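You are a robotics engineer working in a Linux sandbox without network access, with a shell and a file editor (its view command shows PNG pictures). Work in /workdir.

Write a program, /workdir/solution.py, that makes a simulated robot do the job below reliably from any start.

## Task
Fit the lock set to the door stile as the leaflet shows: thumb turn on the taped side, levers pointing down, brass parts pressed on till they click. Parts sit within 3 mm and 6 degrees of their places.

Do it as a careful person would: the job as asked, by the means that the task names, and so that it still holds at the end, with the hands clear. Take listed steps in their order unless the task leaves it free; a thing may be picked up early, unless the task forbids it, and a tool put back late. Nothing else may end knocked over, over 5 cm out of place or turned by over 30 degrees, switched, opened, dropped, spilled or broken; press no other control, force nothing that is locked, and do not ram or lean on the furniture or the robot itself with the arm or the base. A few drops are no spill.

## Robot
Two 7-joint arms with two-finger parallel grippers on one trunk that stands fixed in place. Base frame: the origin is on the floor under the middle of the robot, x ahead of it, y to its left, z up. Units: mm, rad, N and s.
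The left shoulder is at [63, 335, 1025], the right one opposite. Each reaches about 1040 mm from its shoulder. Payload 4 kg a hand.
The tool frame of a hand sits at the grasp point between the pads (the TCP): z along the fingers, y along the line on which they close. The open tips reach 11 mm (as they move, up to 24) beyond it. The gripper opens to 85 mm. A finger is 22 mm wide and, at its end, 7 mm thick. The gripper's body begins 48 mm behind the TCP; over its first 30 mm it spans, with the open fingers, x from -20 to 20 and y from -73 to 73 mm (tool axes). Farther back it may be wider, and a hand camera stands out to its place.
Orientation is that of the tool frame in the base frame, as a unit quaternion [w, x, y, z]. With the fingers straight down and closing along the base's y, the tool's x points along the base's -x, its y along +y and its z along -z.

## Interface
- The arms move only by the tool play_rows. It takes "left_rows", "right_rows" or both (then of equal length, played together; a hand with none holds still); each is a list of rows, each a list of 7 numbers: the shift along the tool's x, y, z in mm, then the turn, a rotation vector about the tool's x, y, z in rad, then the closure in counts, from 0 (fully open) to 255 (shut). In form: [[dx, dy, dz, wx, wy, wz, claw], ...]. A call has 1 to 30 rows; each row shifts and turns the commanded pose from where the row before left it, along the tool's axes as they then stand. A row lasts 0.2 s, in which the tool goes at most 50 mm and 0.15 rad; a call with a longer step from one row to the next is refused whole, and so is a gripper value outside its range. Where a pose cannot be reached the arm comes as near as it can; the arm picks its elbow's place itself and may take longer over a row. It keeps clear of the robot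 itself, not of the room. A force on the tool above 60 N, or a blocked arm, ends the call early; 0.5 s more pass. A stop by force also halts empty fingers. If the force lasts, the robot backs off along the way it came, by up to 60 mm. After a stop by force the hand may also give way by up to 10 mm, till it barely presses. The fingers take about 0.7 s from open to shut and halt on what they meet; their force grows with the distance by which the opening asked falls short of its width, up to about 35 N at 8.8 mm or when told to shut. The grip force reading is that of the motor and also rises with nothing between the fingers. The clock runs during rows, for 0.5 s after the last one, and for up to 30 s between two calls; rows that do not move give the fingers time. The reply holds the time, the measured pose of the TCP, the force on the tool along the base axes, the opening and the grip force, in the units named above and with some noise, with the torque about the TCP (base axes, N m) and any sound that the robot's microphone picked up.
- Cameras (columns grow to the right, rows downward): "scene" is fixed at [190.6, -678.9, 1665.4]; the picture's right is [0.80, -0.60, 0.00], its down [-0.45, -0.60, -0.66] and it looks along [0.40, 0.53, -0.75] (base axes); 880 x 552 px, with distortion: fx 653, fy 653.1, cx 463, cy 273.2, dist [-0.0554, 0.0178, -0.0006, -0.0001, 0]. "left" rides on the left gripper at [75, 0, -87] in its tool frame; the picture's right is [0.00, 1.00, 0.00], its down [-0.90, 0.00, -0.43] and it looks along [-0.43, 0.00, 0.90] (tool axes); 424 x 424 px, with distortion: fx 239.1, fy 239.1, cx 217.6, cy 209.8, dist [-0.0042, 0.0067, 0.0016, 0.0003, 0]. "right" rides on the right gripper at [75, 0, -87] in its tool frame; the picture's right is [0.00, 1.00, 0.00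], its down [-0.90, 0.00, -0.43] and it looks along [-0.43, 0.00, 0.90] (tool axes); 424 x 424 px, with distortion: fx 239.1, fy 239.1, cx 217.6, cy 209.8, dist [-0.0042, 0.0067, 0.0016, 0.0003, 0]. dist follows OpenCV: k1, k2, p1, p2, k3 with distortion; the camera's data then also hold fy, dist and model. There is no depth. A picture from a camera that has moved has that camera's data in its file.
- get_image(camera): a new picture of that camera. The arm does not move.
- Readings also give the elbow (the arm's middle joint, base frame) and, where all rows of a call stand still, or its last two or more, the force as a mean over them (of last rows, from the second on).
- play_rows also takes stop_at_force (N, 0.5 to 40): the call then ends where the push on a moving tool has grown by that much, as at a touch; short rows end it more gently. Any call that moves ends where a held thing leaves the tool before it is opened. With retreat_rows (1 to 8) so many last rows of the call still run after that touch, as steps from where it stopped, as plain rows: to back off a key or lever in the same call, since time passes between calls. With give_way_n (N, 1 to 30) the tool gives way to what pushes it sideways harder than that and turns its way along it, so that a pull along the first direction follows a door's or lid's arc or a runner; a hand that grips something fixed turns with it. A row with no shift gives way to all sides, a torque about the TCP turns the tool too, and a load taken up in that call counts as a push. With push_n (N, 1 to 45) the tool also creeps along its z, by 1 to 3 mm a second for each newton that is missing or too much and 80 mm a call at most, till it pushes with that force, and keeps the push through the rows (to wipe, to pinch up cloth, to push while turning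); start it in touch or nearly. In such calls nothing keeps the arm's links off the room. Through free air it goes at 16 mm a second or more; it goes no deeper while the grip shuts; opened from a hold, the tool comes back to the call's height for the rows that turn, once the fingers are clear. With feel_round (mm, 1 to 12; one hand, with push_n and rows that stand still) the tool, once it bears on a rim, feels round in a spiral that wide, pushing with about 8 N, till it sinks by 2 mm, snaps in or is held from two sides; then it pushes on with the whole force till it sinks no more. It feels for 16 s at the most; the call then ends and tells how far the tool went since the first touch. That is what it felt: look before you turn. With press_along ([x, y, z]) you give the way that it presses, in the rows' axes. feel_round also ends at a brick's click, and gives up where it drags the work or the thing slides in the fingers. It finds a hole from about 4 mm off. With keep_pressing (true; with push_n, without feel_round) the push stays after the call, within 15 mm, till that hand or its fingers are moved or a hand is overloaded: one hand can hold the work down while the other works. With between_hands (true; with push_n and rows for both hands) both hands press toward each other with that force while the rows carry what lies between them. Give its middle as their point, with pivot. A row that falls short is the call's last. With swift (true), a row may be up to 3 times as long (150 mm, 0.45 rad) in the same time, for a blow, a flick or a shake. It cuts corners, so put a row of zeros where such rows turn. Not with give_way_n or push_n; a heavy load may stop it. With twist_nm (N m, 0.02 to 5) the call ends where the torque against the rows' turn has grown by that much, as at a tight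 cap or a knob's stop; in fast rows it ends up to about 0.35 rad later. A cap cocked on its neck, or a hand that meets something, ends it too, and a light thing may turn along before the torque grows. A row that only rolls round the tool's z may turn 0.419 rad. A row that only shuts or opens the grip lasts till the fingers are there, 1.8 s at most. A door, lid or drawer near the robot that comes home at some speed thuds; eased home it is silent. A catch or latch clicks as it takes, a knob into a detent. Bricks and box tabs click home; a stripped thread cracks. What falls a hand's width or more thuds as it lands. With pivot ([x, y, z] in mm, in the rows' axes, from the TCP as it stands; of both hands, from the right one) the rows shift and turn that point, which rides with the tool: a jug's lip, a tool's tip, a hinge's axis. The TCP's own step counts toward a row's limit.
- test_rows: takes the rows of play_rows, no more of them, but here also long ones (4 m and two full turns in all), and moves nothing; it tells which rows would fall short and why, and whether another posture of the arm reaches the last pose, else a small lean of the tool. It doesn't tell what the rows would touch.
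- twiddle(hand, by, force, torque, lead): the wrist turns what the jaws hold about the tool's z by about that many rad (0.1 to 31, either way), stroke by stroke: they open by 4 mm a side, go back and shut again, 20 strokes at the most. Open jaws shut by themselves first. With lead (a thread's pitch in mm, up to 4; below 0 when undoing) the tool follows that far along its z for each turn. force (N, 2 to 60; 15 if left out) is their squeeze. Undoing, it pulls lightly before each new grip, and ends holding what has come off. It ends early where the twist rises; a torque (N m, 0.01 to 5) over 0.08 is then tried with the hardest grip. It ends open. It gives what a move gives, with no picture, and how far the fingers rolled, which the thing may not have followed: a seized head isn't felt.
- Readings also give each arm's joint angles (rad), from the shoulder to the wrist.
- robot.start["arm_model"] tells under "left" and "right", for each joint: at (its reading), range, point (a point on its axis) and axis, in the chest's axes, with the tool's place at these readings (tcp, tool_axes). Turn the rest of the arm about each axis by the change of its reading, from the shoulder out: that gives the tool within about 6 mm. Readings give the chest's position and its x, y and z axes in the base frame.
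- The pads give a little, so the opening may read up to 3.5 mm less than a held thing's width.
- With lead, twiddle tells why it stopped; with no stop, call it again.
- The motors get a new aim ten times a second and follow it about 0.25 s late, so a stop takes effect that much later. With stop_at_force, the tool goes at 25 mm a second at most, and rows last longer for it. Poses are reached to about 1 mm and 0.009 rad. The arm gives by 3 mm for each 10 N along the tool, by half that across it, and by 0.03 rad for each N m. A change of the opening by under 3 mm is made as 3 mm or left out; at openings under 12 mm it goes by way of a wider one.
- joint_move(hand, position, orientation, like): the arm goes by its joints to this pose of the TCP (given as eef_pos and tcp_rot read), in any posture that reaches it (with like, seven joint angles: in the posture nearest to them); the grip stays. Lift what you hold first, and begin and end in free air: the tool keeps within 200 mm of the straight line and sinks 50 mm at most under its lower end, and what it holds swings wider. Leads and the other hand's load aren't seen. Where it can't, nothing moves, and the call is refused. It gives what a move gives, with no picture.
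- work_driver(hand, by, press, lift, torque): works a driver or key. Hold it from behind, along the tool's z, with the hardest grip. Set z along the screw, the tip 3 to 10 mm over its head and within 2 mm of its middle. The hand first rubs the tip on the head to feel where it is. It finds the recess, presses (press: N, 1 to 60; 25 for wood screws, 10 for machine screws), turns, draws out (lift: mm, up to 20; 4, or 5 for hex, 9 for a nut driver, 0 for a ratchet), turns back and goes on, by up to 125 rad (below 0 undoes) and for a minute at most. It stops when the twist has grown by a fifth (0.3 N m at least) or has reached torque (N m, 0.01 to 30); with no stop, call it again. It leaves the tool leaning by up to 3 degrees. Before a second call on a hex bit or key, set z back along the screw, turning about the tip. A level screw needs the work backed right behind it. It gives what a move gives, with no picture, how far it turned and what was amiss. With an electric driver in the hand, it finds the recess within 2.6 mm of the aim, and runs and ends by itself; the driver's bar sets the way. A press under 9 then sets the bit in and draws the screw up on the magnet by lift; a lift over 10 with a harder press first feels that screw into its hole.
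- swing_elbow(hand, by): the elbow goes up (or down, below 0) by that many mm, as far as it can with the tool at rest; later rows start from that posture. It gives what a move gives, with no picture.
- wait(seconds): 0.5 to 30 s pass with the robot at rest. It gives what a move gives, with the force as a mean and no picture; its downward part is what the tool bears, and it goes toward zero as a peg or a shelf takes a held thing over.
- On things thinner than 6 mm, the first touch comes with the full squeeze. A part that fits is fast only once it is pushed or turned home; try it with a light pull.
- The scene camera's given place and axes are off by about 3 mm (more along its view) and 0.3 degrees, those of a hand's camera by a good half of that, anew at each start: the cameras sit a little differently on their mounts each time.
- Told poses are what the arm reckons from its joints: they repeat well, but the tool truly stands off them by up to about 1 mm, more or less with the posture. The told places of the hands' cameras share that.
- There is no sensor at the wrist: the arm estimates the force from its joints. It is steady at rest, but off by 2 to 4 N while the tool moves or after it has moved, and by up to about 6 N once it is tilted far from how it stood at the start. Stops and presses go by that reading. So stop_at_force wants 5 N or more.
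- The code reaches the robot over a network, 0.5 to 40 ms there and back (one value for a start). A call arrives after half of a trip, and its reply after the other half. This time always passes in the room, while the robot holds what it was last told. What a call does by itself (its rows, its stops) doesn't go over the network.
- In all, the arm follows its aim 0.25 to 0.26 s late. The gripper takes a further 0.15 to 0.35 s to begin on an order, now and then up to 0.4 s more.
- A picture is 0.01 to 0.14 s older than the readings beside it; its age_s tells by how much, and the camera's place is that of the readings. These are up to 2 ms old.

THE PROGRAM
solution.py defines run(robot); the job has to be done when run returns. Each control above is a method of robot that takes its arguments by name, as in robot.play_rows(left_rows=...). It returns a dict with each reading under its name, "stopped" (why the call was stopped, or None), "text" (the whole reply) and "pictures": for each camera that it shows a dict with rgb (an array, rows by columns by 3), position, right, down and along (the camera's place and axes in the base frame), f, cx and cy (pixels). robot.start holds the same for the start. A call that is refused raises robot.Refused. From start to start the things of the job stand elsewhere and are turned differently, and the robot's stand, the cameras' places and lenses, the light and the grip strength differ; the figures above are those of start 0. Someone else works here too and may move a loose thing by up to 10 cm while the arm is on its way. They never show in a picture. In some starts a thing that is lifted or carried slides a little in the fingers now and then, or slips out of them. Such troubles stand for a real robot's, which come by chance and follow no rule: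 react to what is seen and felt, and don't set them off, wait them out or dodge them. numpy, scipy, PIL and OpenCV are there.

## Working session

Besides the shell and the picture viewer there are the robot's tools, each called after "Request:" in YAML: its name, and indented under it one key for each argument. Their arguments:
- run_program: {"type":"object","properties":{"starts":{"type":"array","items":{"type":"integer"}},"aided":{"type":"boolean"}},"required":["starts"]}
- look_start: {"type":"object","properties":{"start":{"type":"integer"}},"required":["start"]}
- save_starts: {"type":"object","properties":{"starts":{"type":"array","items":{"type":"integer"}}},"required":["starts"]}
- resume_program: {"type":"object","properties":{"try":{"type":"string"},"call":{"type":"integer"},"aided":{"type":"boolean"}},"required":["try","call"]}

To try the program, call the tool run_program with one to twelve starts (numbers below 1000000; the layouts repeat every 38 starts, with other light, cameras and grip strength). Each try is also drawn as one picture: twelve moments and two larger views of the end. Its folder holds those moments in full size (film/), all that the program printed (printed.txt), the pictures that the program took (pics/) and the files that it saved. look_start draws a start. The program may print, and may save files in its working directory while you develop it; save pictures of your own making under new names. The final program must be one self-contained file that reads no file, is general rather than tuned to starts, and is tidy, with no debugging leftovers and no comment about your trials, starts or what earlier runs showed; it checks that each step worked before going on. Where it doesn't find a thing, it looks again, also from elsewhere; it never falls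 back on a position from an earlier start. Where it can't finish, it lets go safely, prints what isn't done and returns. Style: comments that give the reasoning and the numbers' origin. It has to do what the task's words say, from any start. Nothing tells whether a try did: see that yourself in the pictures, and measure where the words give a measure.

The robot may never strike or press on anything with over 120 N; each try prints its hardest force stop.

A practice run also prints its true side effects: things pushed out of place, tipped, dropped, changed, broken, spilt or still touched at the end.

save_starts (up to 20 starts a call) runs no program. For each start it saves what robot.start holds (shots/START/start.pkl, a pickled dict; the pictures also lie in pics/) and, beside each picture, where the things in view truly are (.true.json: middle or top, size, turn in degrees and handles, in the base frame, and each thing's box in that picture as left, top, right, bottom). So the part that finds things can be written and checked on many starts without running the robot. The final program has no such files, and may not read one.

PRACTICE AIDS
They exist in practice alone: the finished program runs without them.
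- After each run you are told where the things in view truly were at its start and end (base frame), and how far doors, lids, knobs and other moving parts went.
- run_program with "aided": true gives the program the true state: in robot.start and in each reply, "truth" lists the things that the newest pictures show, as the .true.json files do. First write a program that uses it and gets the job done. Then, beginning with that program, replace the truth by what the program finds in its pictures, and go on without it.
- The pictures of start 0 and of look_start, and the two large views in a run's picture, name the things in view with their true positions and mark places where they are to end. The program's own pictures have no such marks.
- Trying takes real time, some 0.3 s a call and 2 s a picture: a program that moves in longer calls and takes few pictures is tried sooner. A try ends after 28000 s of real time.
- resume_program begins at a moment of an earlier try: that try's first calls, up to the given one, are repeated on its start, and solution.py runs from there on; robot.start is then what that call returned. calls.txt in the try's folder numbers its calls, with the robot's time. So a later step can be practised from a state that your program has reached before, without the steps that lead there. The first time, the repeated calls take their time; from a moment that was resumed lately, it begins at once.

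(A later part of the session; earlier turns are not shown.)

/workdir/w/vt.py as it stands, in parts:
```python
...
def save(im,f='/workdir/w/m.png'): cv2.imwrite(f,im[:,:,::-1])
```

View /workdir/runs/065_start616/film.png

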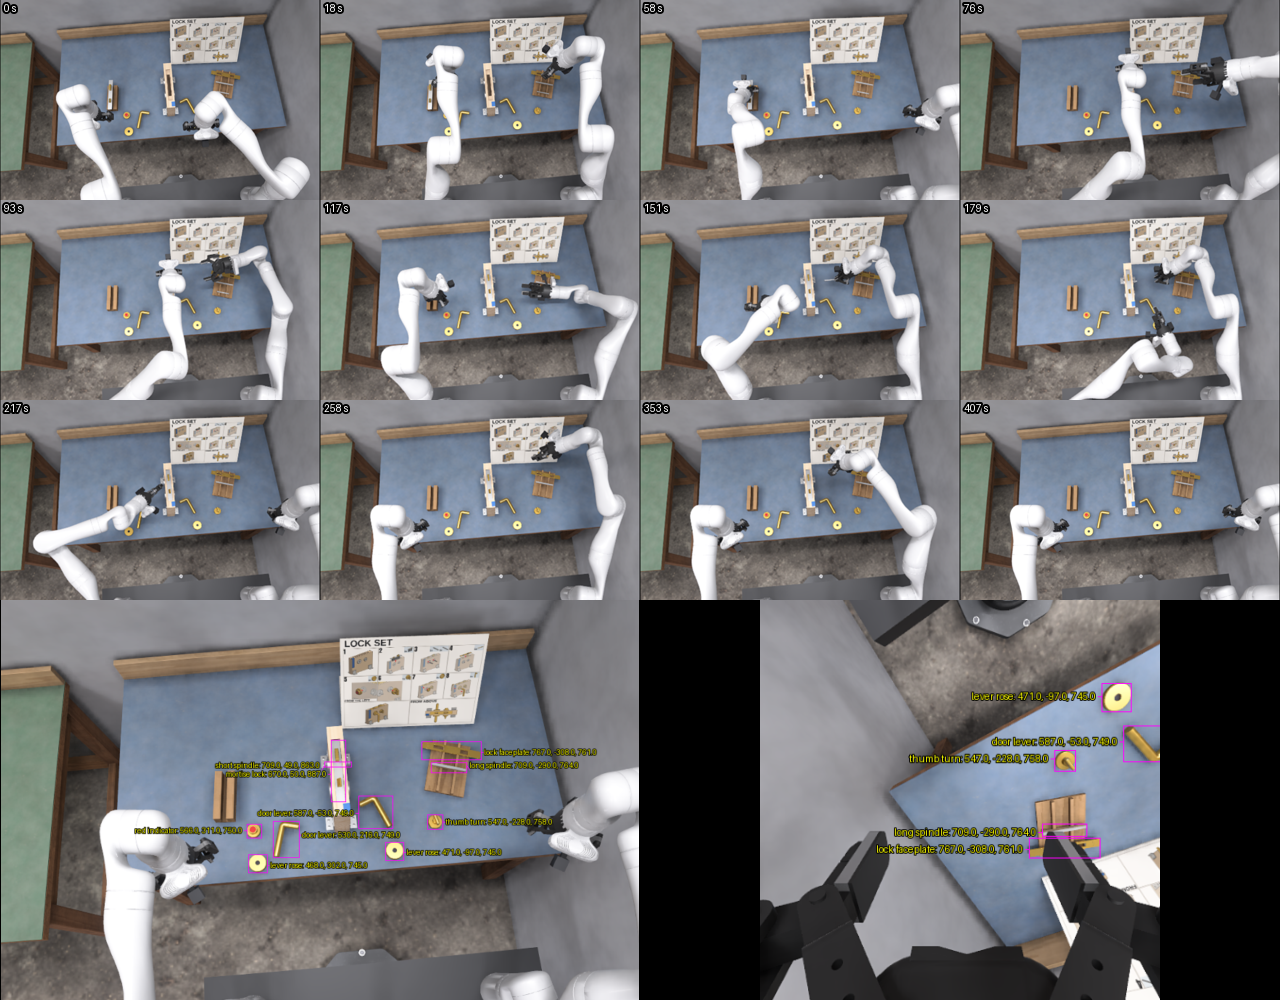

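```bash
cd /workdir; cat src/j_job.py
```

```text
# ---------------------------------------------------------------------------
# The job.
# ---------------------------------------------------------------------------

LEFT, RIGHT = 1, -1  # the faces of the stile


class Step:
    """A part's place in the stile's frame, its number in the leaflet and the spindle that it goes over."""

    def __init__(self, number, title, place, over=None):
        self.number, self.title, self.place, self.over = number, title, place, over
        self.side = int(np.sign(round(place[1, 3])))
        self.kind = title.removeprefix("left ").removeprefix("right ")


def make_steps(taped):
    """The lock's forend lies under the 3 mm faceplate, a lever on its 10 mm rose."""
    return [Step(2, "lock", shift(z=-3)),
            Step(3, "long spindle", seat(RIGHT, LEVER_X) @ shift(z=-HALF_THICK)),
            Step(3, "short spindle", seat(RIGHT, TURN_X) @ shift(z=-HALF_THICK)),
            Step(4, "faceplate", np.eye(4)),
            Step(5, "indicator", seat(-taped, TURN_X), "short spindle"),
            Step(6, "thumb turn", seat(taped, TURN_X), "short spindle"),
            Step(7, "right rose", seat(RIGHT, LEVER_X), "long spindle"),
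            Step(7, "left rose", seat(LEFT, LEVER_X), "long spindle"),
            Step(8, "right lever", seat(RIGHT, LEVER_X) @ shift(z=10), "long spindle"),
            Step(8, "left lever", seat(LEFT, LEVER_X) @ shift(z=10), "long spindle")]


class Job:
    def __init__(self, robot):
        self.rig = Rig(robot)
        self.bench = Bench(self.rig)
        self.parts = {}  # by step

    # -- holding --

    def grasp(self, part, arm, grip, at):
        """Shut the fingers on a part that is `at` a pose."""
        arm.open_to(0)
        arm.rest()
        if not arm.holds(grip.width) and (grip.reach is grip.T or arm.width < grip.width):
            raise Trouble(f"the fingers shut to {arm.width:.0f} mm, not to {grip.width:.0f}")
        # The pads centre the part and square it up; only its place along them is as it was seen.
        off = inv(arm.at) @ at @ grip.T
        part.arm, part.grip = arm, grip
        self.note_hold(part, shift(off[0, 3], 0, off[2, 3]) @ turn(Y, rotvec(off)[1]) @ inv(grip.T))

    def note_hold(self, part, held):
        part.held, part.arm.load = held, placed(held, part.kind.balls)

    def check_hold(self, part):
        if not part.arm.holds(part.grip.width):
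            raise Trouble("it slipped out of the fingers")

    def let_go(self, arm, width):
        arm.open_to(width + LEEWAY)
        arm.load = np.zeros((0, 4))
        arm.withdraw()

    # -- from the bench to a hand --

    def pick(self, part, planner):
        """Take a part up, unless a closer look shows that it no longer lies as planned for."""
        plan = planner.pick(part.at)
        if plan is None:
            self.bench.refute(part)
            raise Trouble("no hand can get at it")
        _, arm, grip, T = plan
        part.failures.append((arm, grip))
        arm.other.park()
        arm.withdraw()
        arm.open_to(OPEN)
        arm.travel(T @ shift(z=-HOVER), approach(T, NEAR, 0))
        for distance in (NEAR, 0):
            view = arm.look()
            self.bench.refresh(view, part, anew=distance > 0)
            if part.at is None:
                self.bench.refute(part)
                raise Trouble("it isn't where it was seen")
            if distance and part.disturbed and len(part.failures) > 1 and "spindle" in part.kind.name:
                self.bench.gauge(part, [view] + arm.look_aside())
            planned = T
            T = min((part.at @ like @ grip.reach for like in part.kind.turns), key=lambda pose_: gap(pose_, planned)[1])
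            length, angle = gap(T, planned)
            # Moved by more than a small correction, it may need another grip or arm.
            if length > 25 or angle > 0.4 or np.isinf(planner.way_down(arm, T, grip)):
                return
            arm.open_to(grip.width + LEEWAY)
            arm.glide(T @ shift(z=-NEAR))
        if part.kind.name == "rose" and part.disturbed:
            lie, = part.kind.falls if is_hollow(view, part.spot) else part.kind.lies
            if lie is not part.lie:
                self.bench.lay(part, lie, part.spot)
                return
        part.doubted = False
        if arm.creep(T, 8) and arm.creep(T, 8) and gap(arm.at, T)[0] > 2.5:
            raise Trouble("the fingers met something")
        arm.settle(T, 0.8)
        part.doubted = True
        self.grasp(part, arm, grip, T @ inv(grip.T))
        part.doubted = False
        part.failures.pop()
        part.refuted.clear()
        self.bench.forget(part)
        if grip.pivots:
            self.stand_up(part)
            return
        *_, aside, up, arm.haven = planner.way_out(arm)
        if gap(arm.aimed, aside)[0] > 10:
            arm.glide(shift(z=3) @ arm.aimed)
            arm.glide(aside, step=8)
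        arm.glide(up, step=10)
        arm.withdraw()
        self.check_hold(part)

    def stand_up(self, lock):
        """Raise a fallen lock onto the bottom of its case, to take it again from above."""
        arm, at = lock.arm, lock.arm.at @ lock.held
        route, upright = righting(at, arm.aimed), lock.kind.falls[0]
        arm.haven = route[-1] @ shift(z=-NEAR)
        arm.open_to(lock.grip.width - 3)  # about 25 N, for less friction
        arm.play(rows_through(route))
        arm.creep(shift(z=-3) @ arm.aimed)
        lock.arm = None
        self.bench.lay(lock, upright, raised(at, LOCK_TILT) @ inv(upright.T))
        self.let_go(arm, lock.grip.width)

    def hand_over(self, part, meeting):
        """Pass a part to the other hand; the giver lets go only once the taker's opening shows a hold."""
        _, tool, like, grip = meeting
        giver, taker, width = part.arm, part.arm.other, part.grip.width
        part.misses += 1
        taker.park()
        giver.travel(tool, approach(tool, 70))
        T = giver.at @ part.held @ like @ grip.T
        taker.open_to(OPEN)
        taker.travel(T @ shift(z=-80), [T])
        self.check_hold(part)
        # The taker goes by what its own camera sees, as the two arms disagree by up to 2 mm.
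        at = held_pose(part, taker.look(), giver.at, (2, 2, 2, 1.5, 1.5, 1.5), []) @ like
        taker.open_to(grip.width + LEEWAY)
        taker.glide(at @ grip.T @ shift(z=-50))
        if taker.creep(at @ grip.T, 8) and taker.creep(at @ grip.T, 8):
            raise Trouble("the taking hand met something")
        taker.settle(at @ grip.T, 0.8)
        self.grasp(part, taker, grip, at)
        part.misses, giver.haven, taker.haven = 0, tool @ shift(z=-70), taker.aimed
        self.let_go(giver, width)
        giver.park()

    def set_down(self, part, planner):
        """Lay a held part on the bench, to take it again another way."""
        arm, grip = part.arm, part.grip
        lie, spot, T = planner.relay(arm, grip)
        arm.other.park()
        arm.travel(T @ shift(z=-HOVER), approach(T, NEAR, 0))
        T = T @ inv(grip.T) @ inv(part.held)
        arm.glide(shift(z=25) @ T)
        if arm.creep(shift(z=-1) @ T):
            arm.creep(shift(z=-1) @ T)
        part.arm, part.misses, part.disturbed = None, 0, True
        self.bench.lay(part, lie, spot)
        self.let_go(arm, grip.width)

    # -- from the hand to its place --

    def touch(self, part, frame, beyond, ways=None):
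        """Creep with the finger tips up to a part at `frame` (stile's frame), and `beyond`.

        Returns the arm and the way that it goes.
        """
        arm, button = touch_pose(self.bench, part, frame, ways or part.kind.buttons)
        route = [self.bench.stile @ frame @ shift(z=z) @ button.T for z in (80, 0)]
        arm.withdraw()
        arm.open_to(OPEN)
        if not len(arm.other.load):
            arm.make_way(route)
        arm.travel(route[0], route[1:])
        T, way = stile_in(self.bench, [arm.look()]) @ frame @ button.T, -(self.bench.stile @ frame)[:3, 2]
        arm.open_to(button.width)
        arm.settle(pose(-(part.kind.short + 12) * way) @ T, 0.8)
        arm.tare()
        if not (arm.creep(pose(beyond * way) @ T, 10) and arm.creep(pose(beyond * way) @ T, 10)) and beyond <= 0:
            arm.settle(pose(beyond * way) @ T, 0.5)
        return arm, way

    def back_up(self, spindle, arm):
        """Hold finger tips at a spindle's end, since a light touch slides it through the lock."""
        self.touch(spindle, spindle.place if works_on(arm, spindle.place) else spindle.place @ UPSIDE_DOWN, beyond=-0.3)

    def press_home(self, part, arm, way):
        """Push till it clicks, which the parts do at 15 to 30 N."""
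        for force in (24, 38):
            if "snap" not in self.rig.heard:
                arm.push(way, force)
        part.clicked |= "snap" in self.rig.heard

    def line_up(self, part, goal):
        """Hold a part just before its place; returns that place as the holding arm sees it."""
        arm, kind, stile = part.arm, part.kind, self.bench.stile

        def tool(height):
            return stile @ goal @ shift(z=height) @ inv(part.held)

        def look():
            view = arm.look()
            view.screens.append((kind.model, arm.at @ part.held))
            self.check_hold(part)
            return view

        route = [tool(height) for height in (kind.entry + STAND_OFF, kind.entry, kind.short)]
        arm.other.park()
        arm.travel(shift(y=arm.side * kind.peek) @ route[0], route[1:])
        views = [look()]
        arm.haven = route[0]
        arm.glide(route[0])
        watch(self.bench, arm.other, part, route[1] @ part.held, lambda way: abs(way @ route[1][:3, 1]), route[1:])
        for height in (kind.entry + STAND_OFF, kind.entry):
            arm.glide(tool(height))
            views.append(look())
            stile, across = stile_in(self.bench, views), arm.other.look()
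            # The stile is in both hands' pictures, and ties the one to the other.
            seen = stile_in(self.bench, [across], [hand_screen(arm), (kind.model, arm.at @ part.held)])
            hand = seen @ inv(stile) @ arm.at
            self.note_hold(part, inv(hand) @ held_pose(part, across, hand, (1.5, 0.25, 1.5, 0.1, 2, 0.1), [(STILE, seen)]))
        return stile @ goal

    def feed(self, part, place, height):
        """Slide a lined-up part in as far as a height over its place, feeling round where it meets a rim."""
        arm, reached, feels, post = part.arm, np.inf, 0, part.arm.other.aimed
        arm.settle(place @ shift(z=part.kind.entry) @ inv(part.held))
        arm.tare()
        self.rig.heard.clear()
        for _ in range(10):
            arm.creep(part.brought(place, height or -3))
            if part.off(place)[2] < height + 4:
                return
            # A second stop at one place is a rim, and not the wandering force reading.  A hand that
            # backs the spindle gives way by 2 mm at each stop; that is no headway, and is taken back.
            if part.off(place)[2] > reached - 3:
                feels += 1
                if feels > 3 or np.linalg.norm(part.off(place)[:2]) > 5:
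                    break
                given = gap(arm.other.aimed, post)[0]
                if given > 1:
                    arm.glide(pose(given * place[:3, 2]) @ arm.aimed)
                    arm.other.glide(post, step=2)
                arm.rub(-place[:3, 2], 8, feel_round=3)
                # Feeling round leans the hand by up to 7 degrees; that is undone about the mouth.
                mouth = place @ shift(z=part.kind.mouth)
                lean = rotvec(inv(mouth) @ arm.at @ part.held) * (1, 1, 0)
                arm.glide(mouth @ turn(-lean) @ inv(mouth) @ arm.aimed, step=6)
            reached = part.off(place)[2]
        if part.off(place)[2] > height + 4:
            raise Trouble("it doesn't go in")

    def centre_spindle(self, lever, place):
        """Draw the long spindle back from the bottom of the first lever's socket, 4 mm off its place.

        The second lever jams on it when canted by 9 degrees, and so drags it; canted about a point
        between socket and pads, it puts no side load on it.  Pushed 6 mm aside (about 8 N), the
        lever brakes it in the lock instead, and slides in again without it.
        """
        arm, pivot = lever.arm, lever.held @ shift(z=24)
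        cants = [pivot @ turn(X, angle * DEG) @ inv(pivot) for angle in (9, -9)]
        cant = min(cants, key=lambda cant: arm.strain([arm.aimed @ cant]))
        arm.glide(arm.aimed @ cant, step=12)
        arm.rest()
        drawn = lever.off(place)[2] + 5.5  # about 1.5 mm are lost to play, and to drag on the way back
        for _ in range(4):
            if abs(lever.off(place)[2] - drawn) > 0.7:
                arm.glide(lever.brought(place, drawn), step=2)
                arm.rest()
        arm.glide(arm.aimed @ inv(cant), step=12)
        arm.glide(pose(6 * place[:3, 1]) @ arm.aimed, step=3)
        arm.glide(lever.brought(place, 2), step=2)

    def insert(self, part, step, goal):
        """Bring a held part to its place and let go of it there."""
        arm, kind = part.arm, part.kind
        part.misses += 1
        place = self.line_up(part, goal)
        way = -place[:3, 2]
        # After a slide the fingers may stand further forward; what they can't push in is pressed later.
        short = next((h for h in kind.short + np.arange(5) if self.rig.room.gap(placed(
            self.bench.stile @ goal @ shift(z=h) @ inv(part.held), hand_balls(part.grip.width)), skip=[part]) > -1), None)
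        if short is None:
            raise Trouble("it has slid too far in the fingers")
        # A spindle needs no backing once the part on its far end is on; a rose leaves that end open.
        capped = any(other.over == step.over and other.side != step.side and other.kind != "rose" and self.parts[other].done
                     for other in self.parts)
        if step.over and not capped:
            self.back_up(self.bench.all(step.over)[0], arm.other)
        post = arm.other.aimed
        if step.kind == "lever" and capped:
            self.feed(part, place, 3)
            self.centre_spindle(part, place)
        else:
            self.feed(part, place, short)
        if short:
            arm.glide(part.brought(place, short))
        elif kind.clicks:
            self.press_home(part, arm, way)
        else:
            arm.push(way, 10)
        if step.kind == "lever" and not capped:
            # The second lever may or may not shove the spindle to the socket's bottom; this makes it certain.
            arm.other.creep(pose(-6 * way) @ post, 10)
        part.pressed, part.misses = not short, 0
        self.bench.fix(part, goal)
        self.let_go(arm, part.grip.width)
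        part.clicked |= "snap" in self.rig.heard

    def secure(self, part):
        """See whether a part is at its place; if not quite, push it the rest of the way with the finger tips."""
        out = stands_out(self.bench, part) if part.pressed or part.clicked else 0
        silent = part.kind.clicks and not part.clicked
        # The task allows 3 mm, and the view is good to 1 mm; one that doesn't yield to more pushes is home.
        if part.pressed and abs(out) < 2 + 0.4 * min(part.misses, 3) and not (silent and part.misses < 4):
            part.done = True
            return
        if part.misses > 4:
            raise Trouble("it doesn't go home")
        part.misses += 1
        self.rig.heard.clear()
        if silent and part.pressed and part.kind.name == "faceplate":
            # With half a millimetre of room a side, it may rest on the recess's rim: nudge it from both sides.
            # Of the circle, 6 mm take a finger to its edge and 2 mm are lost to friction.
            arm, way = self.touch(part, part.place, 5, ASTRIDE)
            arm.rub(way, 7, circling=9.5)
        # A spindle that has gone in too far is pushed back from its other end.
        overshot = out < -2 and "spindle" in part.kind.name
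        arm, way = self.touch(part, part.place @ UPSIDE_DOWN if overshot else part.place, beyond=3 if part.kind.clicks else 0)
        if part.kind.clicks:
            self.press_home(part, arm, way)
        if part.kind.clicks and not part.clicked:
            # It rests on a rim, off which circling tips may drag it.
            arm.rub(way, 10, circling=2.5)
            self.press_home(part, arm, way)
        part.pressed = True
        arm.withdraw()
        part.clicked |= "snap" in self.rig.heard

    # -- steps --

    def share_out(self):
        """Of two like parts, each is taken on its own side, so that it needn't be carried high over the stile."""
        def leftward(part):
            return 0 if part.at is None else (part.at - self.bench.stile)[1, 3]

        for step in make_steps(self.bench.taped):
            spare = [part for part in self.bench.all(step.kind) if part not in self.parts.values()]
            self.parts[step] = max(spare, key=lambda part: step.side * leftward(part))

    def next_step(self):
        """In the leaflet's order; within one of its numbers, first the part that lies nearest the stile,
        before the other one is in the way."""
        def order(step):
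            at = self.parts[step].at
            return step.number, 0 if at is None else np.linalg.norm((at - self.bench.stile)[:2, 3])
        return min((step for step, part in self.parts.items() if not part.done), key=order, default=None)

    def advance(self, part, step, planner):
        """Do the next thing that the part needs."""
        if part.place is not None:
            self.secure(part)
        elif part.arm is None and part.at is None:
            self.bench.find(part)
        elif part.arm is None:
            self.pick(part, planner)
        elif part.misses > 1 or "pop" in self.rig.sounds:
            self.set_down(part, planner)
        elif (part.arm, part.grip) in planner.finals:
            self.insert(part, step, planner.way_in(part.arm, part.grip)[1])
        elif planner.meeting(part.arm, part.grip):
            self.hand_over(part, planner.meeting(part.arm, part.grip))
        else:
            self.set_down(part, planner)

    def recover(self, part, step):
        """After trouble: note whether the part is still held, and get the hands into free air."""
        if part.arm is not None:
            arm = part.arm
            arm.load = np.zeros((0, 4))
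            for _ in range(2):  # the robot may cut the first rest short, to report the same slip again
                arm.rest()
            if arm.holds(part.grip.width):
                self.note_hold(part, part.held)
            else:
                at = inv(self.bench.stile) @ arm.at @ part.held
                part.arm, part.last, part.disturbed, part.misses = None, arm.at[:3, 3], True, 0
                # What slips on its way in may stay there, unless it thuds on the bench; from above it may drop in.
                reach = part.kind.entry + (step.place[2, 2] > 0.5) * 5
                if gap(at, step.place)[0] < reach and (step.kind == "lock" or "thud" not in self.rig.heard):
                    self.bench.fix(part, min((step.place @ like for like in part.kind.turns), key=lambda T: gap(T, at)[1]))
        for arm in self.rig.arms:
            if arm is part.arm:
                arm.withdraw()
            else:
                self.let_go(arm, arm.width if arm.claw == 255 else arm.width - LEEWAY)

    def mind_pops(self, spindle):
        """A pop is a brass part coming loose: all that can have done so at that spindle are to be seen to again."""
        if "pop" in self.rig.sounds:
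            levers = [step.side for step, part in self.parts.items() if step.kind == "lever" and part.place is not None]
            for step, part in self.parts.items():
                if spindle and step.over == spindle and not (step.kind == "rose" and step.side in levers):
                    part.pressed, part.done, part.misses = False, False, 0
        self.rig.sounds.clear()

    def do(self, step):
        """Work at a step till it is done; ten troubles, or a part that is nowhere to be seen, end the job."""
        part = self.parts[step]
        planner, troubles = Planner(self.bench, part, step.place), []
        for _ in range(40):
            try:
                self.advance(part, step, planner)
            except Lost:
                self.bench.unfix(part)
            except Trouble as trouble:
                troubles.append(str(trouble))
                print(f"{step.title}: {trouble}")
                try:
                    self.recover(part, step)
                except Trouble:  # the part may slip out on the way back, too
                    self.recover(part, step)
            if part.done or (part.arm is None and "pop" in self.rig.sounds):
                return
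            if len(troubles) > 9 or "it wasn't found" in troubles:
                break
        if part.arm is not None:
            self.set_down(part, planner)
        raise Trouble(f"the {step.title} couldn't be fitted")

    def finish(self):
        """Take the hands out of the way."""
        for arm in self.rig.arms:
            try:
                arm.park()
            except Trouble as trouble:
                print(trouble)


def run(robot):
    job = Job(robot)
    try:
        job.bench.survey()
        job.share_out()
        for _ in range(2 * len(job.parts)):  # a step comes up again if its part has come loose
            step = job.next_step()
            if step:
                job.do(step)
                job.mind_pops(step.over)
    except Trouble as trouble:
        print(f"Stopped: {trouble}")
    job.finish()
    undone = [step.title for step, part in job.parts.items() if not part.done] if job.parts else ["all steps"]
    undone += [f"{step.title} (no click was heard)" for step, part in job.parts.items()
               if part.done and part.kind.clicks and not part.clicked]
    print("Not done: " + ", ".join(undone) if undone else "The lock set is fitted.")
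```

```bash
cd /workdir; cat src/i_watch.py; sed -n 120,180p runs/065_start616/calls.txt | tr '\n' ';'; ls runs/065_start616/pics | tail -12
```

```text
# ---------------------------------------------------------------------------
# Watching the work.  A hand's camera lies in the very plane in which a part slides
# between the pads, so held and fitted parts are measured by the other hand's camera.
# ---------------------------------------------------------------------------

# Slides between the pads that are looked for (tool axes): up to 8 mm and 16 degrees.
SLIDES = spread(8, 0, 8, 1.0, [turn(Y, a * DEG) for a in range(-16, 17)])
STILE_MARKS = spaced(edge_points(STILE_WOOD[1:3]), 30)
DISCS = ("rose", "indicator", "thumb turn")


def hand_screen(arm, tool=None):
    return hand_shape(arm.width) + HAND_BODY, arm.at if tool is None else tool


def stile_in(bench, views, screens=()):
    """The stile as an arm sees it from where it is: that cancels the arm's own error of about 1 mm."""
    return fit(STILE, bench.stile, views, (2, 2, 2, 0.1, 0.1, 0.5), reach=5, screens=bench.fitted() + list(screens))[0]


def watch(bench, arm, part, at, merit, tools):
    """Aim an arm's camera at a part that is `at` a pose by the stile.

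    `merit` rates a line of sight from 0 to 1; the other hand is at the first of `tools` and will
    go on to the others.
    """
    points = apply(at, part.kind.balls[:, :3])
    middle, hand = points.mean(0), hand_screen(arm.other, tools[0])
    nearest = 200 + np.ptp(points, axis=0).max() / 2
    eyes = [eye for more in (0, 90) for _, eye in eyes_round(middle, nearest + more, range(15, 91, 15))]
    shown = np.array([1 - np.any([hidden(*screen, eye, points, grow=1) for screen in bench.screens(part) + [hand]], 0).mean()
                      for eye in eyes])
    # What counts, by weight: the line of sight, how much shows of the part and of the stile, nearness, a short way.
    marks = apply(bench.stile, STILE_MARKS)
    costs = [4 * (1 - merit(unit(eye - middle))) + 3 * (1 - share) + 2 * hidden(*hand, eye, marks).mean()
             + (np.linalg.norm(eye - middle) - nearest) / 120 + np.linalg.norm(eye - (arm.at @ arm.mount)[:3, 3]) / 1000
             for eye, share in zip(eyes, shown / max(shown.max(), 0.01))]
    arm.face(middle, zip(costs, eyes), np.vstack([placed(T, arm.other.carried()) for T in tools]))


def settled(model, T, view, near, far, slack, screens):
    """Fit a model among the changes `near` its pose T, unless one of the `far` ones fits clearly better."""
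    close, away = (fit(model, scan(model, T, [view], changes, screens), [view], slack, 3.0, screens) for changes in (near, far))
    return away if away[1] > close[1] + 0.06 else close


def held_pose(part, view, tool, slack, screens):
    """Where a view across the pads shows a held part, the hand being at `tool`."""
    pads = shift(z=tip_reach(part.grip.width) - 8)
    model, screens = posed(part.kind.model, inv(pads) @ part.held), [hand_screen(part.arm, tool), *screens]
    T, _ = settled(model, tool @ pads, view, spread(2, min(slack[1], 2), 2, 0.5), SLIDES, slack, screens)
    return T @ inv(pads) @ part.held


def is_hollow(view, spot):
    """Whether a rose at a spot lies hollow side up.

    Its far inner wall is then darker than the rim above it, by a fifth or more; on its smooth
    face the brightness rises outward by an eighth at most.
    """
    top = spot @ shift(z=10)
    x, y, _ = apply(inv(top), view.eye)
    angles, radii = np.meshgrid(np.arctan2(-y, -x) + np.linspace(-1.4, 1.4, 29), np.arange(17, 24.1, 0.5))
    probes = apply(top, np.dstack([radii * np.cos(angles), radii * np.sin(angles), 0 * radii]))
    green = np.log(view.colours(view.project(probes))[..., 1] + 10)
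    return np.median((green - np.minimum.accumulate(green)).max(0)) > 0.15


def is_brass(view, at):
    """Whether a disc `at` a pose would be where brass shows (yellowness 0.4 or more), and not the like boss (0)."""
    probes = apply(at, circle(shift(z=5), 16, 4)[0])
    return np.percentile(tints(view.colours(view.project(probes[None])))[..., 1], 75) > 0.2


def stands_out(bench, part):
    """How far out of its place a fitted part stands, seen from the side; raises Lost if it isn't there.

    Steel may be as bright as the bench behind it, so it is looked for from up to three sides.
    """
    axis, tried = (bench.stile @ part.place)[:3, 2], []
    # Only a spindle can go in too far.
    heights = np.arange(-8, part.kind.short + 8, 0.5) if "spindle" in part.kind.name else np.arange(0, part.kind.entry, 0.5)
    for _ in range(3):
        arm = min(bench.rig.arms, key=lambda arm: abs(arm.at[:3, 2] @ axis))
        watch(bench, arm, part, bench.stile @ part.place,
              lambda way: (1 - (way @ axis) ** 2) * all(way @ before < 0.85 for before in tried), [arm.other.at])
        view, hand = arm.look(), hand_screen(arm.other)
        stile = stile_in(bench, [view], [hand])
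        # The margin round what hides would swallow the edges of the faceplate, which lies flush.
        sunk = shift(z=-1.5 if part.kind.name == "faceplate" else 0)
        screens = [hand] + [(model, sunk @ T) for model, T in [(STILE, stile), *bench.fitted(but=part)]]
        place = stile @ part.place
        far = [shift(z=z) for z in heights if part.kind.name not in DISCS or is_brass(view, place @ shift(z=z))]
        if far:
            near = [change for change in far if abs(change[2, 3]) < 2] or far
            T, share = settled(part.kind.model, place, view, near, far, (0.7, 0.7, 1.5, 0.5, 0.5, 1), screens)
            if share > 0.25:  # of its outline on edges; grain and the things behind give about 0.1
                return (inv(place) @ T)[2, 3]
        tried.append(unit(view.eye - place[:3, 3]))
    raise Lost()


120 195.1 s joint_move;121 198.2 s joint_move;122 199.1 s play_rows;123 199.1 s get_image;124 203.4 s joint_move;125 204.3 s play_rows;126 204.3 s get_image;127 208.0 s joint_move;128 211.4 s joint_move;129 212.3 s play_rows;130 212.3 s get_image;131 216.8 s joint_move;132 220.6 s joint_move;133 221.5 s play_rows;134 221.5 s get_image;135 225.1 s joint_move;136 226.0 s play_rows;137 226.0 s get_image;138 229.1 s play_rows;139 230.1 s play_rows;140 230.1 s get_image;141 233.9 s joint_move;142 234.8 s play_rows;143 234.8 s get_image;144 239.5 s joint_move;145 240.4 s play_rows;146 240.4 s get_image;147 243.8 s play_rows;148 250.0 s joint_move;149 250.9 s play_rows;150 250.9 s get_image;151 258.2 s joint_move;152 261.9 s joint_move;153 262.8 s play_rows;154 262.8 s get_image;155 270.6 s joint_move;156 271.5 s play_rows;157 271.5 s get_image;158 277.9 s joint_move;159 278.8 s play_rows;160 278.8 s get_image;161 285.1 s joint_move;162 286.0 s play_rows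;163 286.0 s get_image;164 291.4 s joint_move;165 292.3 s play_rows;166 292.3 s get_image;167 307.9 s joint_move;168 308.8 s play_rows;169 308.8 s get_image;170 312.8 s joint_move;171 313.7 s play_rows;172 313.8 s get_image;173 316.9 s play_rows;174 317.8 s play_rows;175 317.8 s get_image;176 322.2 s joint_move;177 323.1 s play_rows;178 323.1 s get_image;179 327.0 s joint_move;180 327.9 s play_rows;220_right.json
220_right.png
223_right.json
223_right.png
226_left.json
226_left.png
230_left.json
230_left.png
233_right.json
233_right.png
236_right.json
236_right.png
```

```bash
cd /workdir; python -c "
from PIL import Image
import glob
fs=['135_right','146_left','150_left','154_left','159_left','162_left','166_left','169_left','172_left']
W=Image.new('RGB',(424*3,424*3))
for i,f in enumerate(fs):
    W.paste(Image.open('runs/065_start616/pics/'+f+'.png').convert('RGB'),(424*(i%3),424*(i//3)))
W.save('/tmp/m.png')
"
```

```text
(no output)
```

View /tmp/m.png

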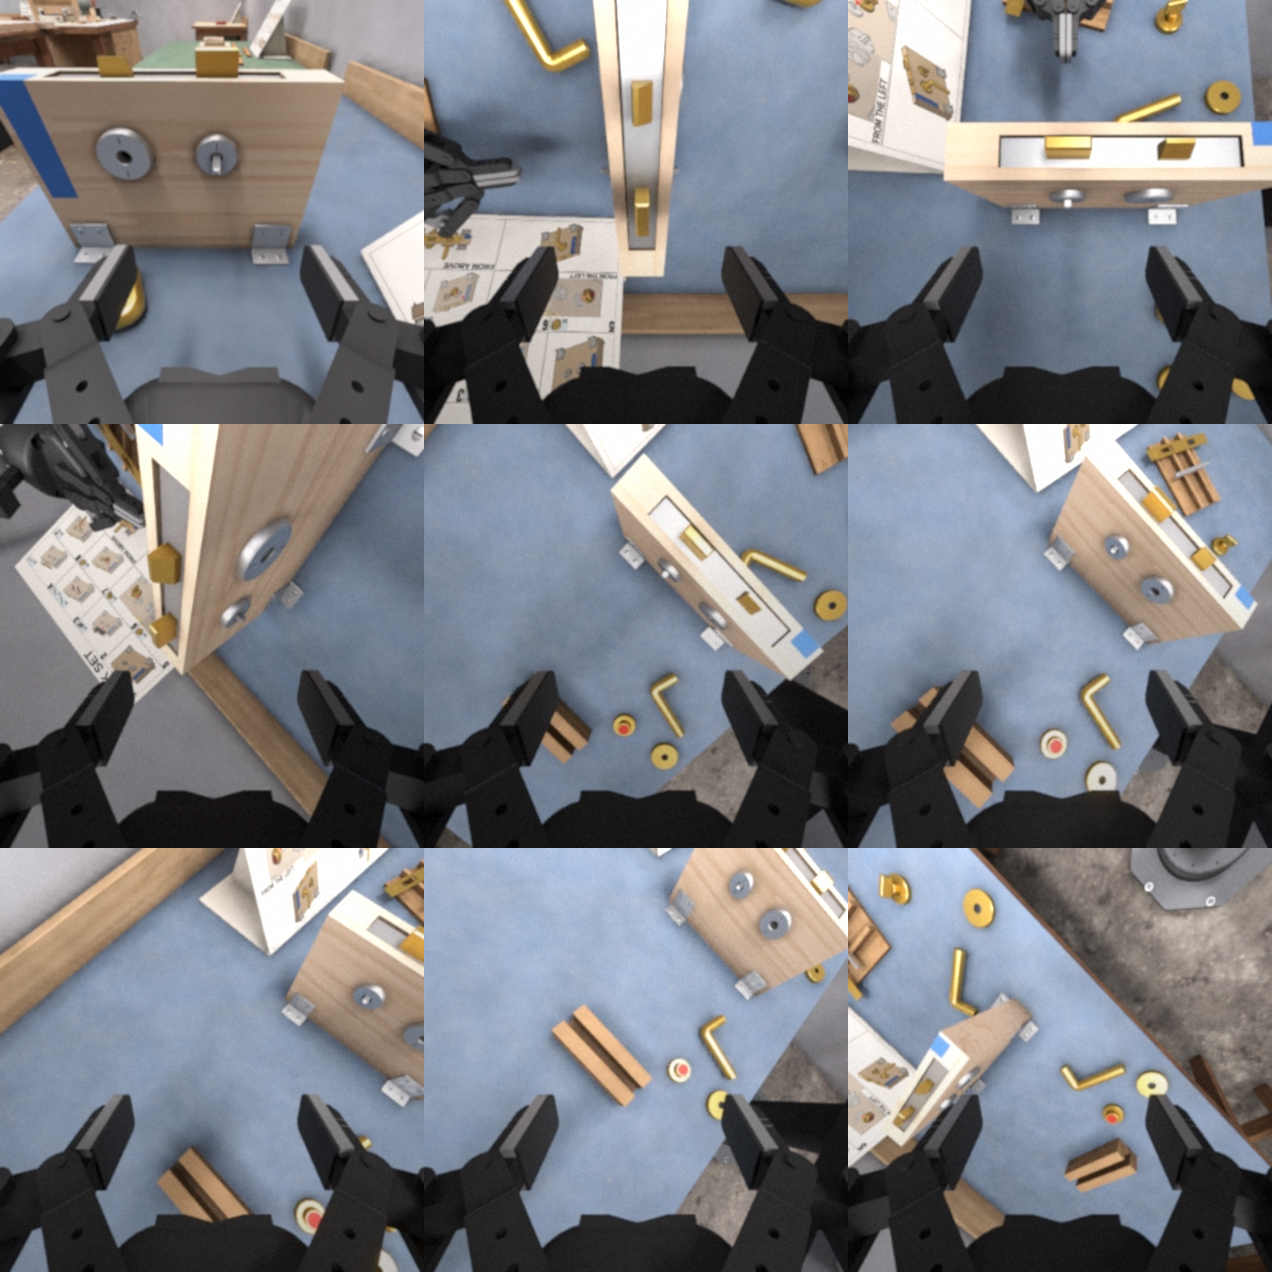

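```bash
cd /workdir; cat w/dev.py | head -80; cat src/c_vision.py
```

```text
import sys,glob,json,pickle,os
sys.path.insert(0,'/workdir/w')
for _f in sorted(glob.glob('/workdir/src/[a-y]_*.py')): exec(compile(open(_f).read(),_f,'exec'))
from mont import mont
from vt import loadpic,save,grid
def qpose(p,q): return pose(p,Rotation.from_quat([q[1],q[2],q[3],q[0]]).as_matrix())
def overlay(view,items,S=3,crop=None,gamma=1.0,screens=()):
    im=cv2.resize(np.clip(view.rgb,0,255),None,fx=S,fy=S,interpolation=cv2.INTER_CUBIC)
    im=(255*(np.clip(im,0,255)/255)**gamma).astype(np.uint8); allp=[]
    for model,T in items:
        tr=Trace(view,model,T,3,screens)
        if not tr.count: continue
        m,w,_=tr.match(T,0.8); allp.append(tr.pixels)
        for u,ww in zip(tr.pixels,w):
            cv2.circle(im,tuple(np.round(((u+.5)*S-.5)*16).astype(int)),14,(0,255,0) if ww>0.4 else (255,0,0),-1,cv2.LINE_AA,4)
    if crop is not None and allp:
        p=np.vstack(allp); lo=np.maximum(p.min(0)-crop,0)*S; hi=(p.max(0)+crop)*S
        im=im[int(lo[1]):int(hi[1]),int(lo[0]):int(hi[0])]
    return np.ascontiguousarray(im)
def fitshape(build,p0,obs,slack,iters=(4,3,2,1.3,1,0.8,0.8),psig=3.0):
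    """obs: list of [T,[views]]; fits shape params shared and poses"""
    p=np.array(p0,float); starts=[o[0].copy() for o in obs]
    st=1/np.maximum(np.multiply(slack,[1,1,1,DEG,DEG,DEG]),1e-6)**2
    for w in iters:
      for rep in range(2):
        n=len(p); H=np.eye(n)/psig**2; g=(np.array(p0)-p)/psig**2; blocks=[]
        for o,s0 in zip(obs,starts):
            T=o[0]; off=inv(s0)@T
            A=np.diag(st); b=-st*np.r_[off[:3,3],rotvec(off)]; C=np.zeros((6,n))
            for v in o[1]:
                tr=Trace(v,build(p),T,np.ceil(2*w+1))
                if not tr.count: continue
                miss,wt,sl=tr.match(T,w); sl=sl@T[:3,:3]; J=np.hstack([sl,np.cross(tr.local,sl)]); wt=wt/(1.5*w)**2
                eye=apply(inv(T),v.eye); step=3.0*np.linalg.norm(eye)/v.focal[0]
                P0=np.vstack([e[0] for s in build(p) if s.drawn for e in s.edges(eye,step)])
                from scipy.spatial import cKDTree
                idx=cKDTree(P0).query(tr.local)[1]; Jp=np.zeros((tr.count,n))
                for k in range(n):
                    for eps in (1e-4,-1e-4):
                        q=p.copy(); q[k]+=eps
                        P1=np.vstack([e[0] for s in build(q) if s.drawn for e in s.edges(eye,step)])
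                        if len(P1)==len(P0): Jp[:,k]=(((P1-P0)[idx]/eps)*sl).sum(1); break
                A+=J.T@(wt[:,None]*J); b+=J.T@(wt*miss); C+=J.T@(wt[:,None]*Jp); H+=Jp.T@(wt[:,None]*Jp); g+=Jp.T@(wt*miss)
            Ai=np.linalg.inv(A); H-=C.T@Ai@C; g-=C.T@Ai@b; blocks.append((Ai,b,C))
        dp=np.linalg.solve(H,g); p+=dp
        for o,(Ai,b,C) in zip(obs,blocks):
            s=Ai@(b-C@dp); o[0]=o[0]@shift(*s[:3])@turn(s[3:])
    return p,np.sqrt(np.diag(np.linalg.inv(H)))
np.set_printoptions(precision=2,suppress=True,linewidth=160)
def calib(pic):
    v=View(pic,MOUNT); T=scan(OPEN_HAND,np.eye(4),[v],spread(4,4,6,0.5)); T,sc=fit(OPEN_HAND,T,[v],[1.5,1.5,2,.15,.15,.15],reach=2.5)
    return inv(T)@MOUNT,sc
class Run:
    def __init__(s,name):
        s.dir=glob.glob(f'/workdir/runs/{name}*')[0]; s.fix={}; s.mount={}; s.told={}
        st=int(s.dir.split('start')[-1])
        f=f'/workdir/shots/{st}/start.pkl'
        d=pickle.load(open(f,'rb'))
        for h in('left','right'):
            s.told[h]=inv(qpose(d[h+'_eef_pos'],d[h+'_tcp_rot']))@View(d['pictures'][h]).frame
            s.mount[h],sc=calib(d['pictures'][h])
    def files(s,h): return sorted(glob.glob(f'{s.dir}/pics/*_{h}.png'))
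    def view(s,n,h,width=85):
        pic=loadpic(f'{s.dir}/pics/{n:03d}_{h}.png' if isinstance(n,int) else n)
        if h=='scene': return View(pic)
        tool=View(pic).frame@inv(s.told[h]); v=View(pic,tool@s.mount[h],[(hand_shape(width),tool)]); v.tool=tool
        return v
def ortho(v,T,xr,yr,res):
    xs=np.arange(xr[0],xr[1],res); ys=np.arange(yr[0],yr[1],res)
    P=apply(T,np.stack([*np.meshgrid(xs,ys),np.zeros((len(ys),len(xs)))],-1))
    uv=v.project(P).astype(np.float32)
    return grid(np.clip(cv2.remap(v.rgb,uv[...,0],uv[...,1],cv2.INTER_CUBIC),0,255).astype(np.uint8),xr,yr,res)
class Fake:
    class Refused(Exception): pass
    def __init__(s,st=0): s.start=pickle.load(open(f'/workdir/shots/{st}/start.pkl','rb'))
def setj(arm,q):
    T=arm.chain(q)[2][0]; r=arm.rig.reading; x,y,z,w=Rotation.from_matrix(T[:3,:3]).as_quat()
    r[arm.name+'_joint angles']=list(q); r[arm.name+'_eef_pos']=list(T[:3,3]); r[arm.name+'_tcp_rot']=[w,x,y,z]; arm.aimed=T
def survey(run):
    S,vs=pickle.load(open(run+'/views.pkl','rb')); fs=sorted(glob.glob(run+'/pics/*.png'))
# ---------------------------------------------------------------------------
# Seeing.  Things are modelled as boxes, rods and lines drawn on them; a pose is
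# measured by drawing the model's visible edges onto the edges in the pictures.
# ---------------------------------------------------------------------------

SKIN = 0.15  # solids are shrunk by this in sight tests, so that they don't hide their own edges


def line(a, b, step):
    """Points and tangents along a straight edge; its corners, which blur, are left out."""
    a, b = np.asarray(a, float), np.asarray(b, float)
    n = max(1, int(np.linalg.norm(b - a) / step))
    share = (np.arange(n) + 1.0) / (n + 1)
    return a + share[:, None] * (b - a), np.tile(unit(b - a), (n, 1))


def circle(frame, radius, step):
    """Points and tangents round the z axis of `frame`."""
    t = np.linspace(0, 2 * np.pi, max(12, int(2 * np.pi * radius / step)), endpoint=False)
    out = np.column_stack([np.cos(t), np.sin(t), 0 * t])
    return apply(frame, radius * out), np.cross(Z, out) @ frame[:3, :3].T


def slab(origin, way, low, high):
    """The stretch of each ray origin + t * way that lies between two parallel planes."""
    way = np.where(np.abs(way) < 1e-9, 1e-9, way)
    a, b = (low - origin) / way, (high - origin) / way
    return np.minimum(a, b), np.maximum(a, b)


class Box:
    def __init__(self, xs, ys, zs, frame=None, drawn=True):
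        self.low, self.high = np.sort(np.array([xs, ys, zs], float), axis=1).T
        self.frame = np.eye(4) if frame is None else frame
        self.drawn = drawn

    def edges(self, eye, step):
        corner = np.array([self.low, self.high])
        for i, j, k in ((0, 1, 2), (1, 2, 0), (2, 0, 1)):
            for m, n in ((0, 0), (0, 1), (1, 0), (1, 1)):
                ends = corner.copy()
                ends[:, j], ends[:, k] = corner[m, j], corner[n, k]
                yield line(*apply(self.frame, ends), step)

    def hides(self, eye, points, grow):
        eye, points = apply(inv(self.frame), eye), apply(inv(self.frame), points)
        near, far = slab(eye, points - eye, self.low - grow, self.high + grow)
        return np.maximum(near.max(-1), 0) < np.minimum(far.min(-1), 1)


class Rod:
    """A cylinder from a to b; `rims` tells which of its ends (0, 1) are sharp edges."""

    def __init__(self, a, b, radius, rims=(0, 1), drawn=True):
        way = np.subtract(b, a, dtype=float)
        self.frame = aim(a, way, np.eye(3)[np.argmin(np.abs(way))])
        self.length, self.radius, self.rims, self.drawn = np.linalg.norm(way), radius, rims, drawn
        self.low, self.high = np.array([(-radius, -radius, 0), (radius, radius, self.length)])

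    def edges(self, eye, step):
        for end in self.rims:
            yield circle(self.frame @ shift(z=end * self.length), self.radius, step)
        x, y, _ = apply(inv(self.frame), eye)
        if np.hypot(x, y) > self.radius:
            for side in (-1, 1):
                t = np.arctan2(y, x) + side * np.arccos(self.radius / np.hypot(x, y))
                foot = self.radius * np.array([np.cos(t), np.sin(t), 0])
                yield line(*apply(self.frame, [foot, foot + self.length * Z]), step)

    def hides(self, eye, points, grow):
        eye, points = apply(inv(self.frame), eye), apply(inv(self.frame), points)
        way = points - eye
        a = np.maximum((way[..., :2] ** 2).sum(-1), 1e-9)
        b = way[..., :2] @ eye[:2]
        root = np.sqrt(np.maximum(b * b - a * (eye[:2] @ eye[:2] - (self.radius + grow) ** 2), 0))
        near, far = slab(eye[2], way[..., 2], -grow, self.length + grow)
        near, far = np.maximum(near, (-b - root) / a), np.minimum(far, (-b + root) / a)
        return np.maximum(near, 0) < np.minimum(far, 1)


class Mark:
    """Edges without a body: the rim of a hole, the border of a tape."""

    drawn = True

    def hides(self, eye, points, grow):
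        return np.zeros(points.shape[:-1], bool)


class Ring(Mark):
    def __init__(self, at, axis, radius):
        self.frame, self.radius = aim(at, axis, np.eye(3)[np.argmin(np.abs(axis))]), radius

    def edges(self, eye, step):
        yield circle(self.frame, self.radius, step)


class Path(Mark):
    def __init__(self, *corners):
        self.corners, self.frame = corners, np.eye(4)

    def edges(self, eye, step):
        for a, b in zip(self.corners, self.corners[1:]):
            yield line(*apply(self.frame, [a, b]), step)


def posed(model, T):
    """A copy of a model, moved by T within its frame."""
    model = [copy.copy(solid) for solid in model]
    for solid in model:
        solid.frame = T @ solid.frame
    return model


def window(xs, ys, z):
    """A level rectangle."""
    return Path(*[(xs[i], ys[j], z) for i, j in ((0, 0), (1, 0), (1, 1), (0, 1), (0, 0))])


def hidden(model, T, eye, points, grow=-SKIN):
    """Which of the points the model at pose T hides from the eye."""
    eye, points = apply(inv(T), eye), apply(inv(T), points)
    return np.any([solid.hides(eye, points, grow) for solid in model], axis=0)


class View:
    """A picture, its camera's pose (x right, y down, z ahead) and what stands in its way."""

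    def __init__(self, picture, frame=None, screens=()):
        told = aim(picture["position"], picture["along"], np.array(picture["right"], float))
        self.frame = told if frame is None else frame
        self.eye = self.frame[:3, 3]
        self.focal = np.array([picture["f"], picture.get("fy", picture["f"])])
        self.centre = np.array([picture["cx"], picture["cy"]])
        self.lens = np.array(picture.get("dist", np.zeros(5)), float)
        self.rgb = cv2.GaussianBlur(np.asarray(picture["rgb"], np.float32), (0, 0), 0.6)
        self.screens = list(screens)

    def project(self, points):
        """Pixels of base-frame points; what lies behind or far beside the camera lands outside."""
        q = apply(inv(self.frame), points)
        depth = np.maximum(q[..., 2], 1e-3)
        x, y = np.clip(q[..., 0] / depth, -2, 2), np.clip(q[..., 1] / depth, -2, 2)
        k1, k2, p1, p2, k3 = self.lens
        r = x * x + y * y
        bulge = 1 + r * (k1 + r * (k2 + r * k3))
        u = x * bulge + 2 * p1 * x * y + p2 * (r + 2 * x * x)
        v = y * bulge + 2 * p2 * x * y + p1 * (r + 2 * y * y)
        return np.stack([u, v], -1) * self.focal + self.centre

    def colours(self, pixels):
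        pixels = np.asarray(pixels, np.float32)
        return cv2.remap(self.rgb, pixels[..., 0], pixels[..., 1], cv2.INTER_LINEAR,
                         borderMode=cv2.BORDER_REPLICATE)

    def sees(self, points, screens=()):
        pixels = self.project(points)
        seen = np.all((pixels > 3) & (pixels < np.array(self.rgb.shape[1::-1]) - 4), axis=-1)
        for model, T in self.screens + list(screens):
            seen &= ~hidden(model, T, self.eye, points, grow=0.8)
        return seen


def outline(view, model, T, screens=(), spacing=3.0):
    """Points (about `spacing` px apart) and tangents on the edges of a model that a view shows."""
    eye = apply(inv(T), view.eye)
    step = spacing * np.linalg.norm(eye) / view.focal[0]
    drawn = [edge for solid in model if solid.drawn for edge in solid.edges(eye, step)]
    points = apply(T, np.vstack([edge[0] for edge in drawn]))
    tangents = np.vstack([edge[1] for edge in drawn]) @ T[:3, :3].T
    keep = view.sees(points, screens) & ~hidden(model, T, view.eye, points)
    # An edge seen nearly end on has no direction in the picture.
    keep &= np.abs((unit(points - view.eye) * tangents).sum(1)) < 0.97
    return points[keep], tangents[keep]


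def clearness(contrast):
    """0 to 1.  A contrast of 0.1 is a plain edge, 0.03 is about the grain of a dim picture."""
    return contrast ** 2 / (contrast ** 2 + 0.1 ** 2)


def scan(model, T, views, changes, screens=()):
    """Of the poses T @ change, the one whose outline lies best on the edges in the views."""
    changes, total = np.array(changes), np.zeros(len(changes))
    for view in views:
        points, tangents = outline(view, model, T, screens, spacing=4.0)
        if not len(points):
            continue
        moved = T @ changes @ inv(T)
        for first in range(0, len(moved), 500):
            R, t = moved[first:first + 500, :3, :3], moved[first:first + 500, None, :3, 3]
            at = points @ R.transpose(0, 2, 1) + t
            pixels = view.project(at)
            along = unit(view.project(at + 0.1 * tangents @ R.transpose(0, 2, 1)) - pixels + 1e-9)
            across = along[..., ::-1] * (1, -1)
            a, b = view.colours(pixels + across), view.colours(pixels - across)
            contrast = np.linalg.norm(a - b, axis=-1) / ((a + b).mean(-1) + 60)
            total[first:first + 500] += clearness(contrast).sum(1)
    return T @ changes[total.argmax()]


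def spread(x=0.0, y=0.0, z=0.0, step=1.0, turns=(np.eye(4),)):
    """Changes for `scan`: a grid of shifts up to x, y, z either way, each with all the turns."""
    xs, ys, zs = [step * np.arange(-round(r / step), round(r / step) + 1) for r in (x, y, z)]
    changes = np.tile(np.array(turns)[:, None], (1, len(xs) * len(ys) * len(zs), 1, 1))
    changes[..., :3, 3] += np.stack(np.meshgrid(xs, ys, zs), -1).reshape(-1, 3)
    return changes.reshape(-1, 4, 4)


class Trace:
    """A model's visible edge points in one view, with the picture's contrast across each."""

    PITCH = 0.5  # px between the samples across an edge

    def __init__(self, view, model, T, reach, screens=()):
        points, tangents = outline(view, model, T, screens)
        self.view, self.local, self.count = view, apply(inv(T), points), len(points)
        if not self.count:
            return
        self.pixels = view.project(points)
        along = unit(view.project(points + 0.1 * tangents) - self.pixels)
        self.normals = along[:, ::-1] * (1, -1)
        across = np.arange(-reach - 1, reach + 1.01, self.PITCH)
        rows = self.pixels[:, None] + across[:, None] * self.normals[:, None]
        profile = np.mean([view.colours(rows + k * along[:, None]) for k in (-1, 0, 1)], axis=0)
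        # Contrast: the change of colour per pixel as a share of the brightness round the edge.
        level = profile.mean((1, 2))[:, None] + 30
        contrast = np.linalg.norm(profile[:, 2:] - profile[:, :-2], axis=2) / level
        before, here, after = contrast[:, :-2], contrast[:, 1:-1], contrast[:, 2:]
        peak = (here >= before) & (here > after)
        self.contrast = np.where(peak, here, 0)
        bend = np.where(peak, before - 2 * here + after, -1)
        self.offsets = across[2:-2] + self.PITCH * np.where(peak, (before - after) / (2 * bend), 0)

    def match(self, T, width):
        """Per point: px to the best edge within about `width`, a weight, and px per mm of shift."""
        points = apply(T, self.local)
        pixels = self.view.project(points)
        misses = self.offsets - ((pixels - self.pixels) * self.normals).sum(1)[:, None]
        merit = clearness(self.contrast) * np.exp(-0.5 * (misses / width) ** 2)
        best = np.arange(self.count), merit.argmax(1)
        slopes = [((self.view.project(points + 0.1 * e) - pixels) * self.normals).sum(1) / 0.1 for e in (X, Y, Z)]
        return misses[best], merit[best], np.column_stack(slopes)


def fit(model, T, views, slack, reach=6.0, screens=()):
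    """Refine the pose T of a model on the views.

    `slack` holds how far the pose may be off, along and about its own axes (mm, degrees), and
    `reach` how far (px) from the drawn edges the real ones are sought.  Returns the pose and the
    share of the model's visible outline that lies on an edge.
    """
    start, stiffness = T, 1 / np.maximum(np.multiply(slack, [1, 1, 1, DEG, DEG, DEG]), 1e-6) ** 2
    widths = [w for w in (12.0, 8.0, 5.0, 3.0, 2.0, 1.3) if w < reach] + [0.8, 0.6]
    for width in widths:
        traces = [Trace(view, model, T, np.ceil(2 * width + 1), screens) for view in views]
        traces = [trace for trace in traces if trace.count]
        if sum(trace.count for trace in traces) < 12:
            return start, 0.0
        for _ in range(4):
            off = inv(start) @ T
            H, g = np.diag(stiffness), -stiffness * np.r_[off[:3, 3], rotvec(off)]
            for trace in traces:
                miss, weight, slopes = trace.match(T, width)
                slopes = slopes @ T[:3, :3]
                J = np.hstack([slopes, np.cross(trace.local, slopes)])
                # Neighbouring points share their errors, so each counts as if 1.5 widths unsure.
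                weight = weight / (1.5 * width) ** 2
                H, g = H + J.T @ (weight[:, None] * J), g + J.T @ (weight * miss)
            step = np.linalg.solve(H, g)
            T = T @ shift(*step[:3]) @ turn(step[3:])
    return T, float(np.concatenate([trace.match(T, 0.8)[1] for trace in traces]).mean())
```

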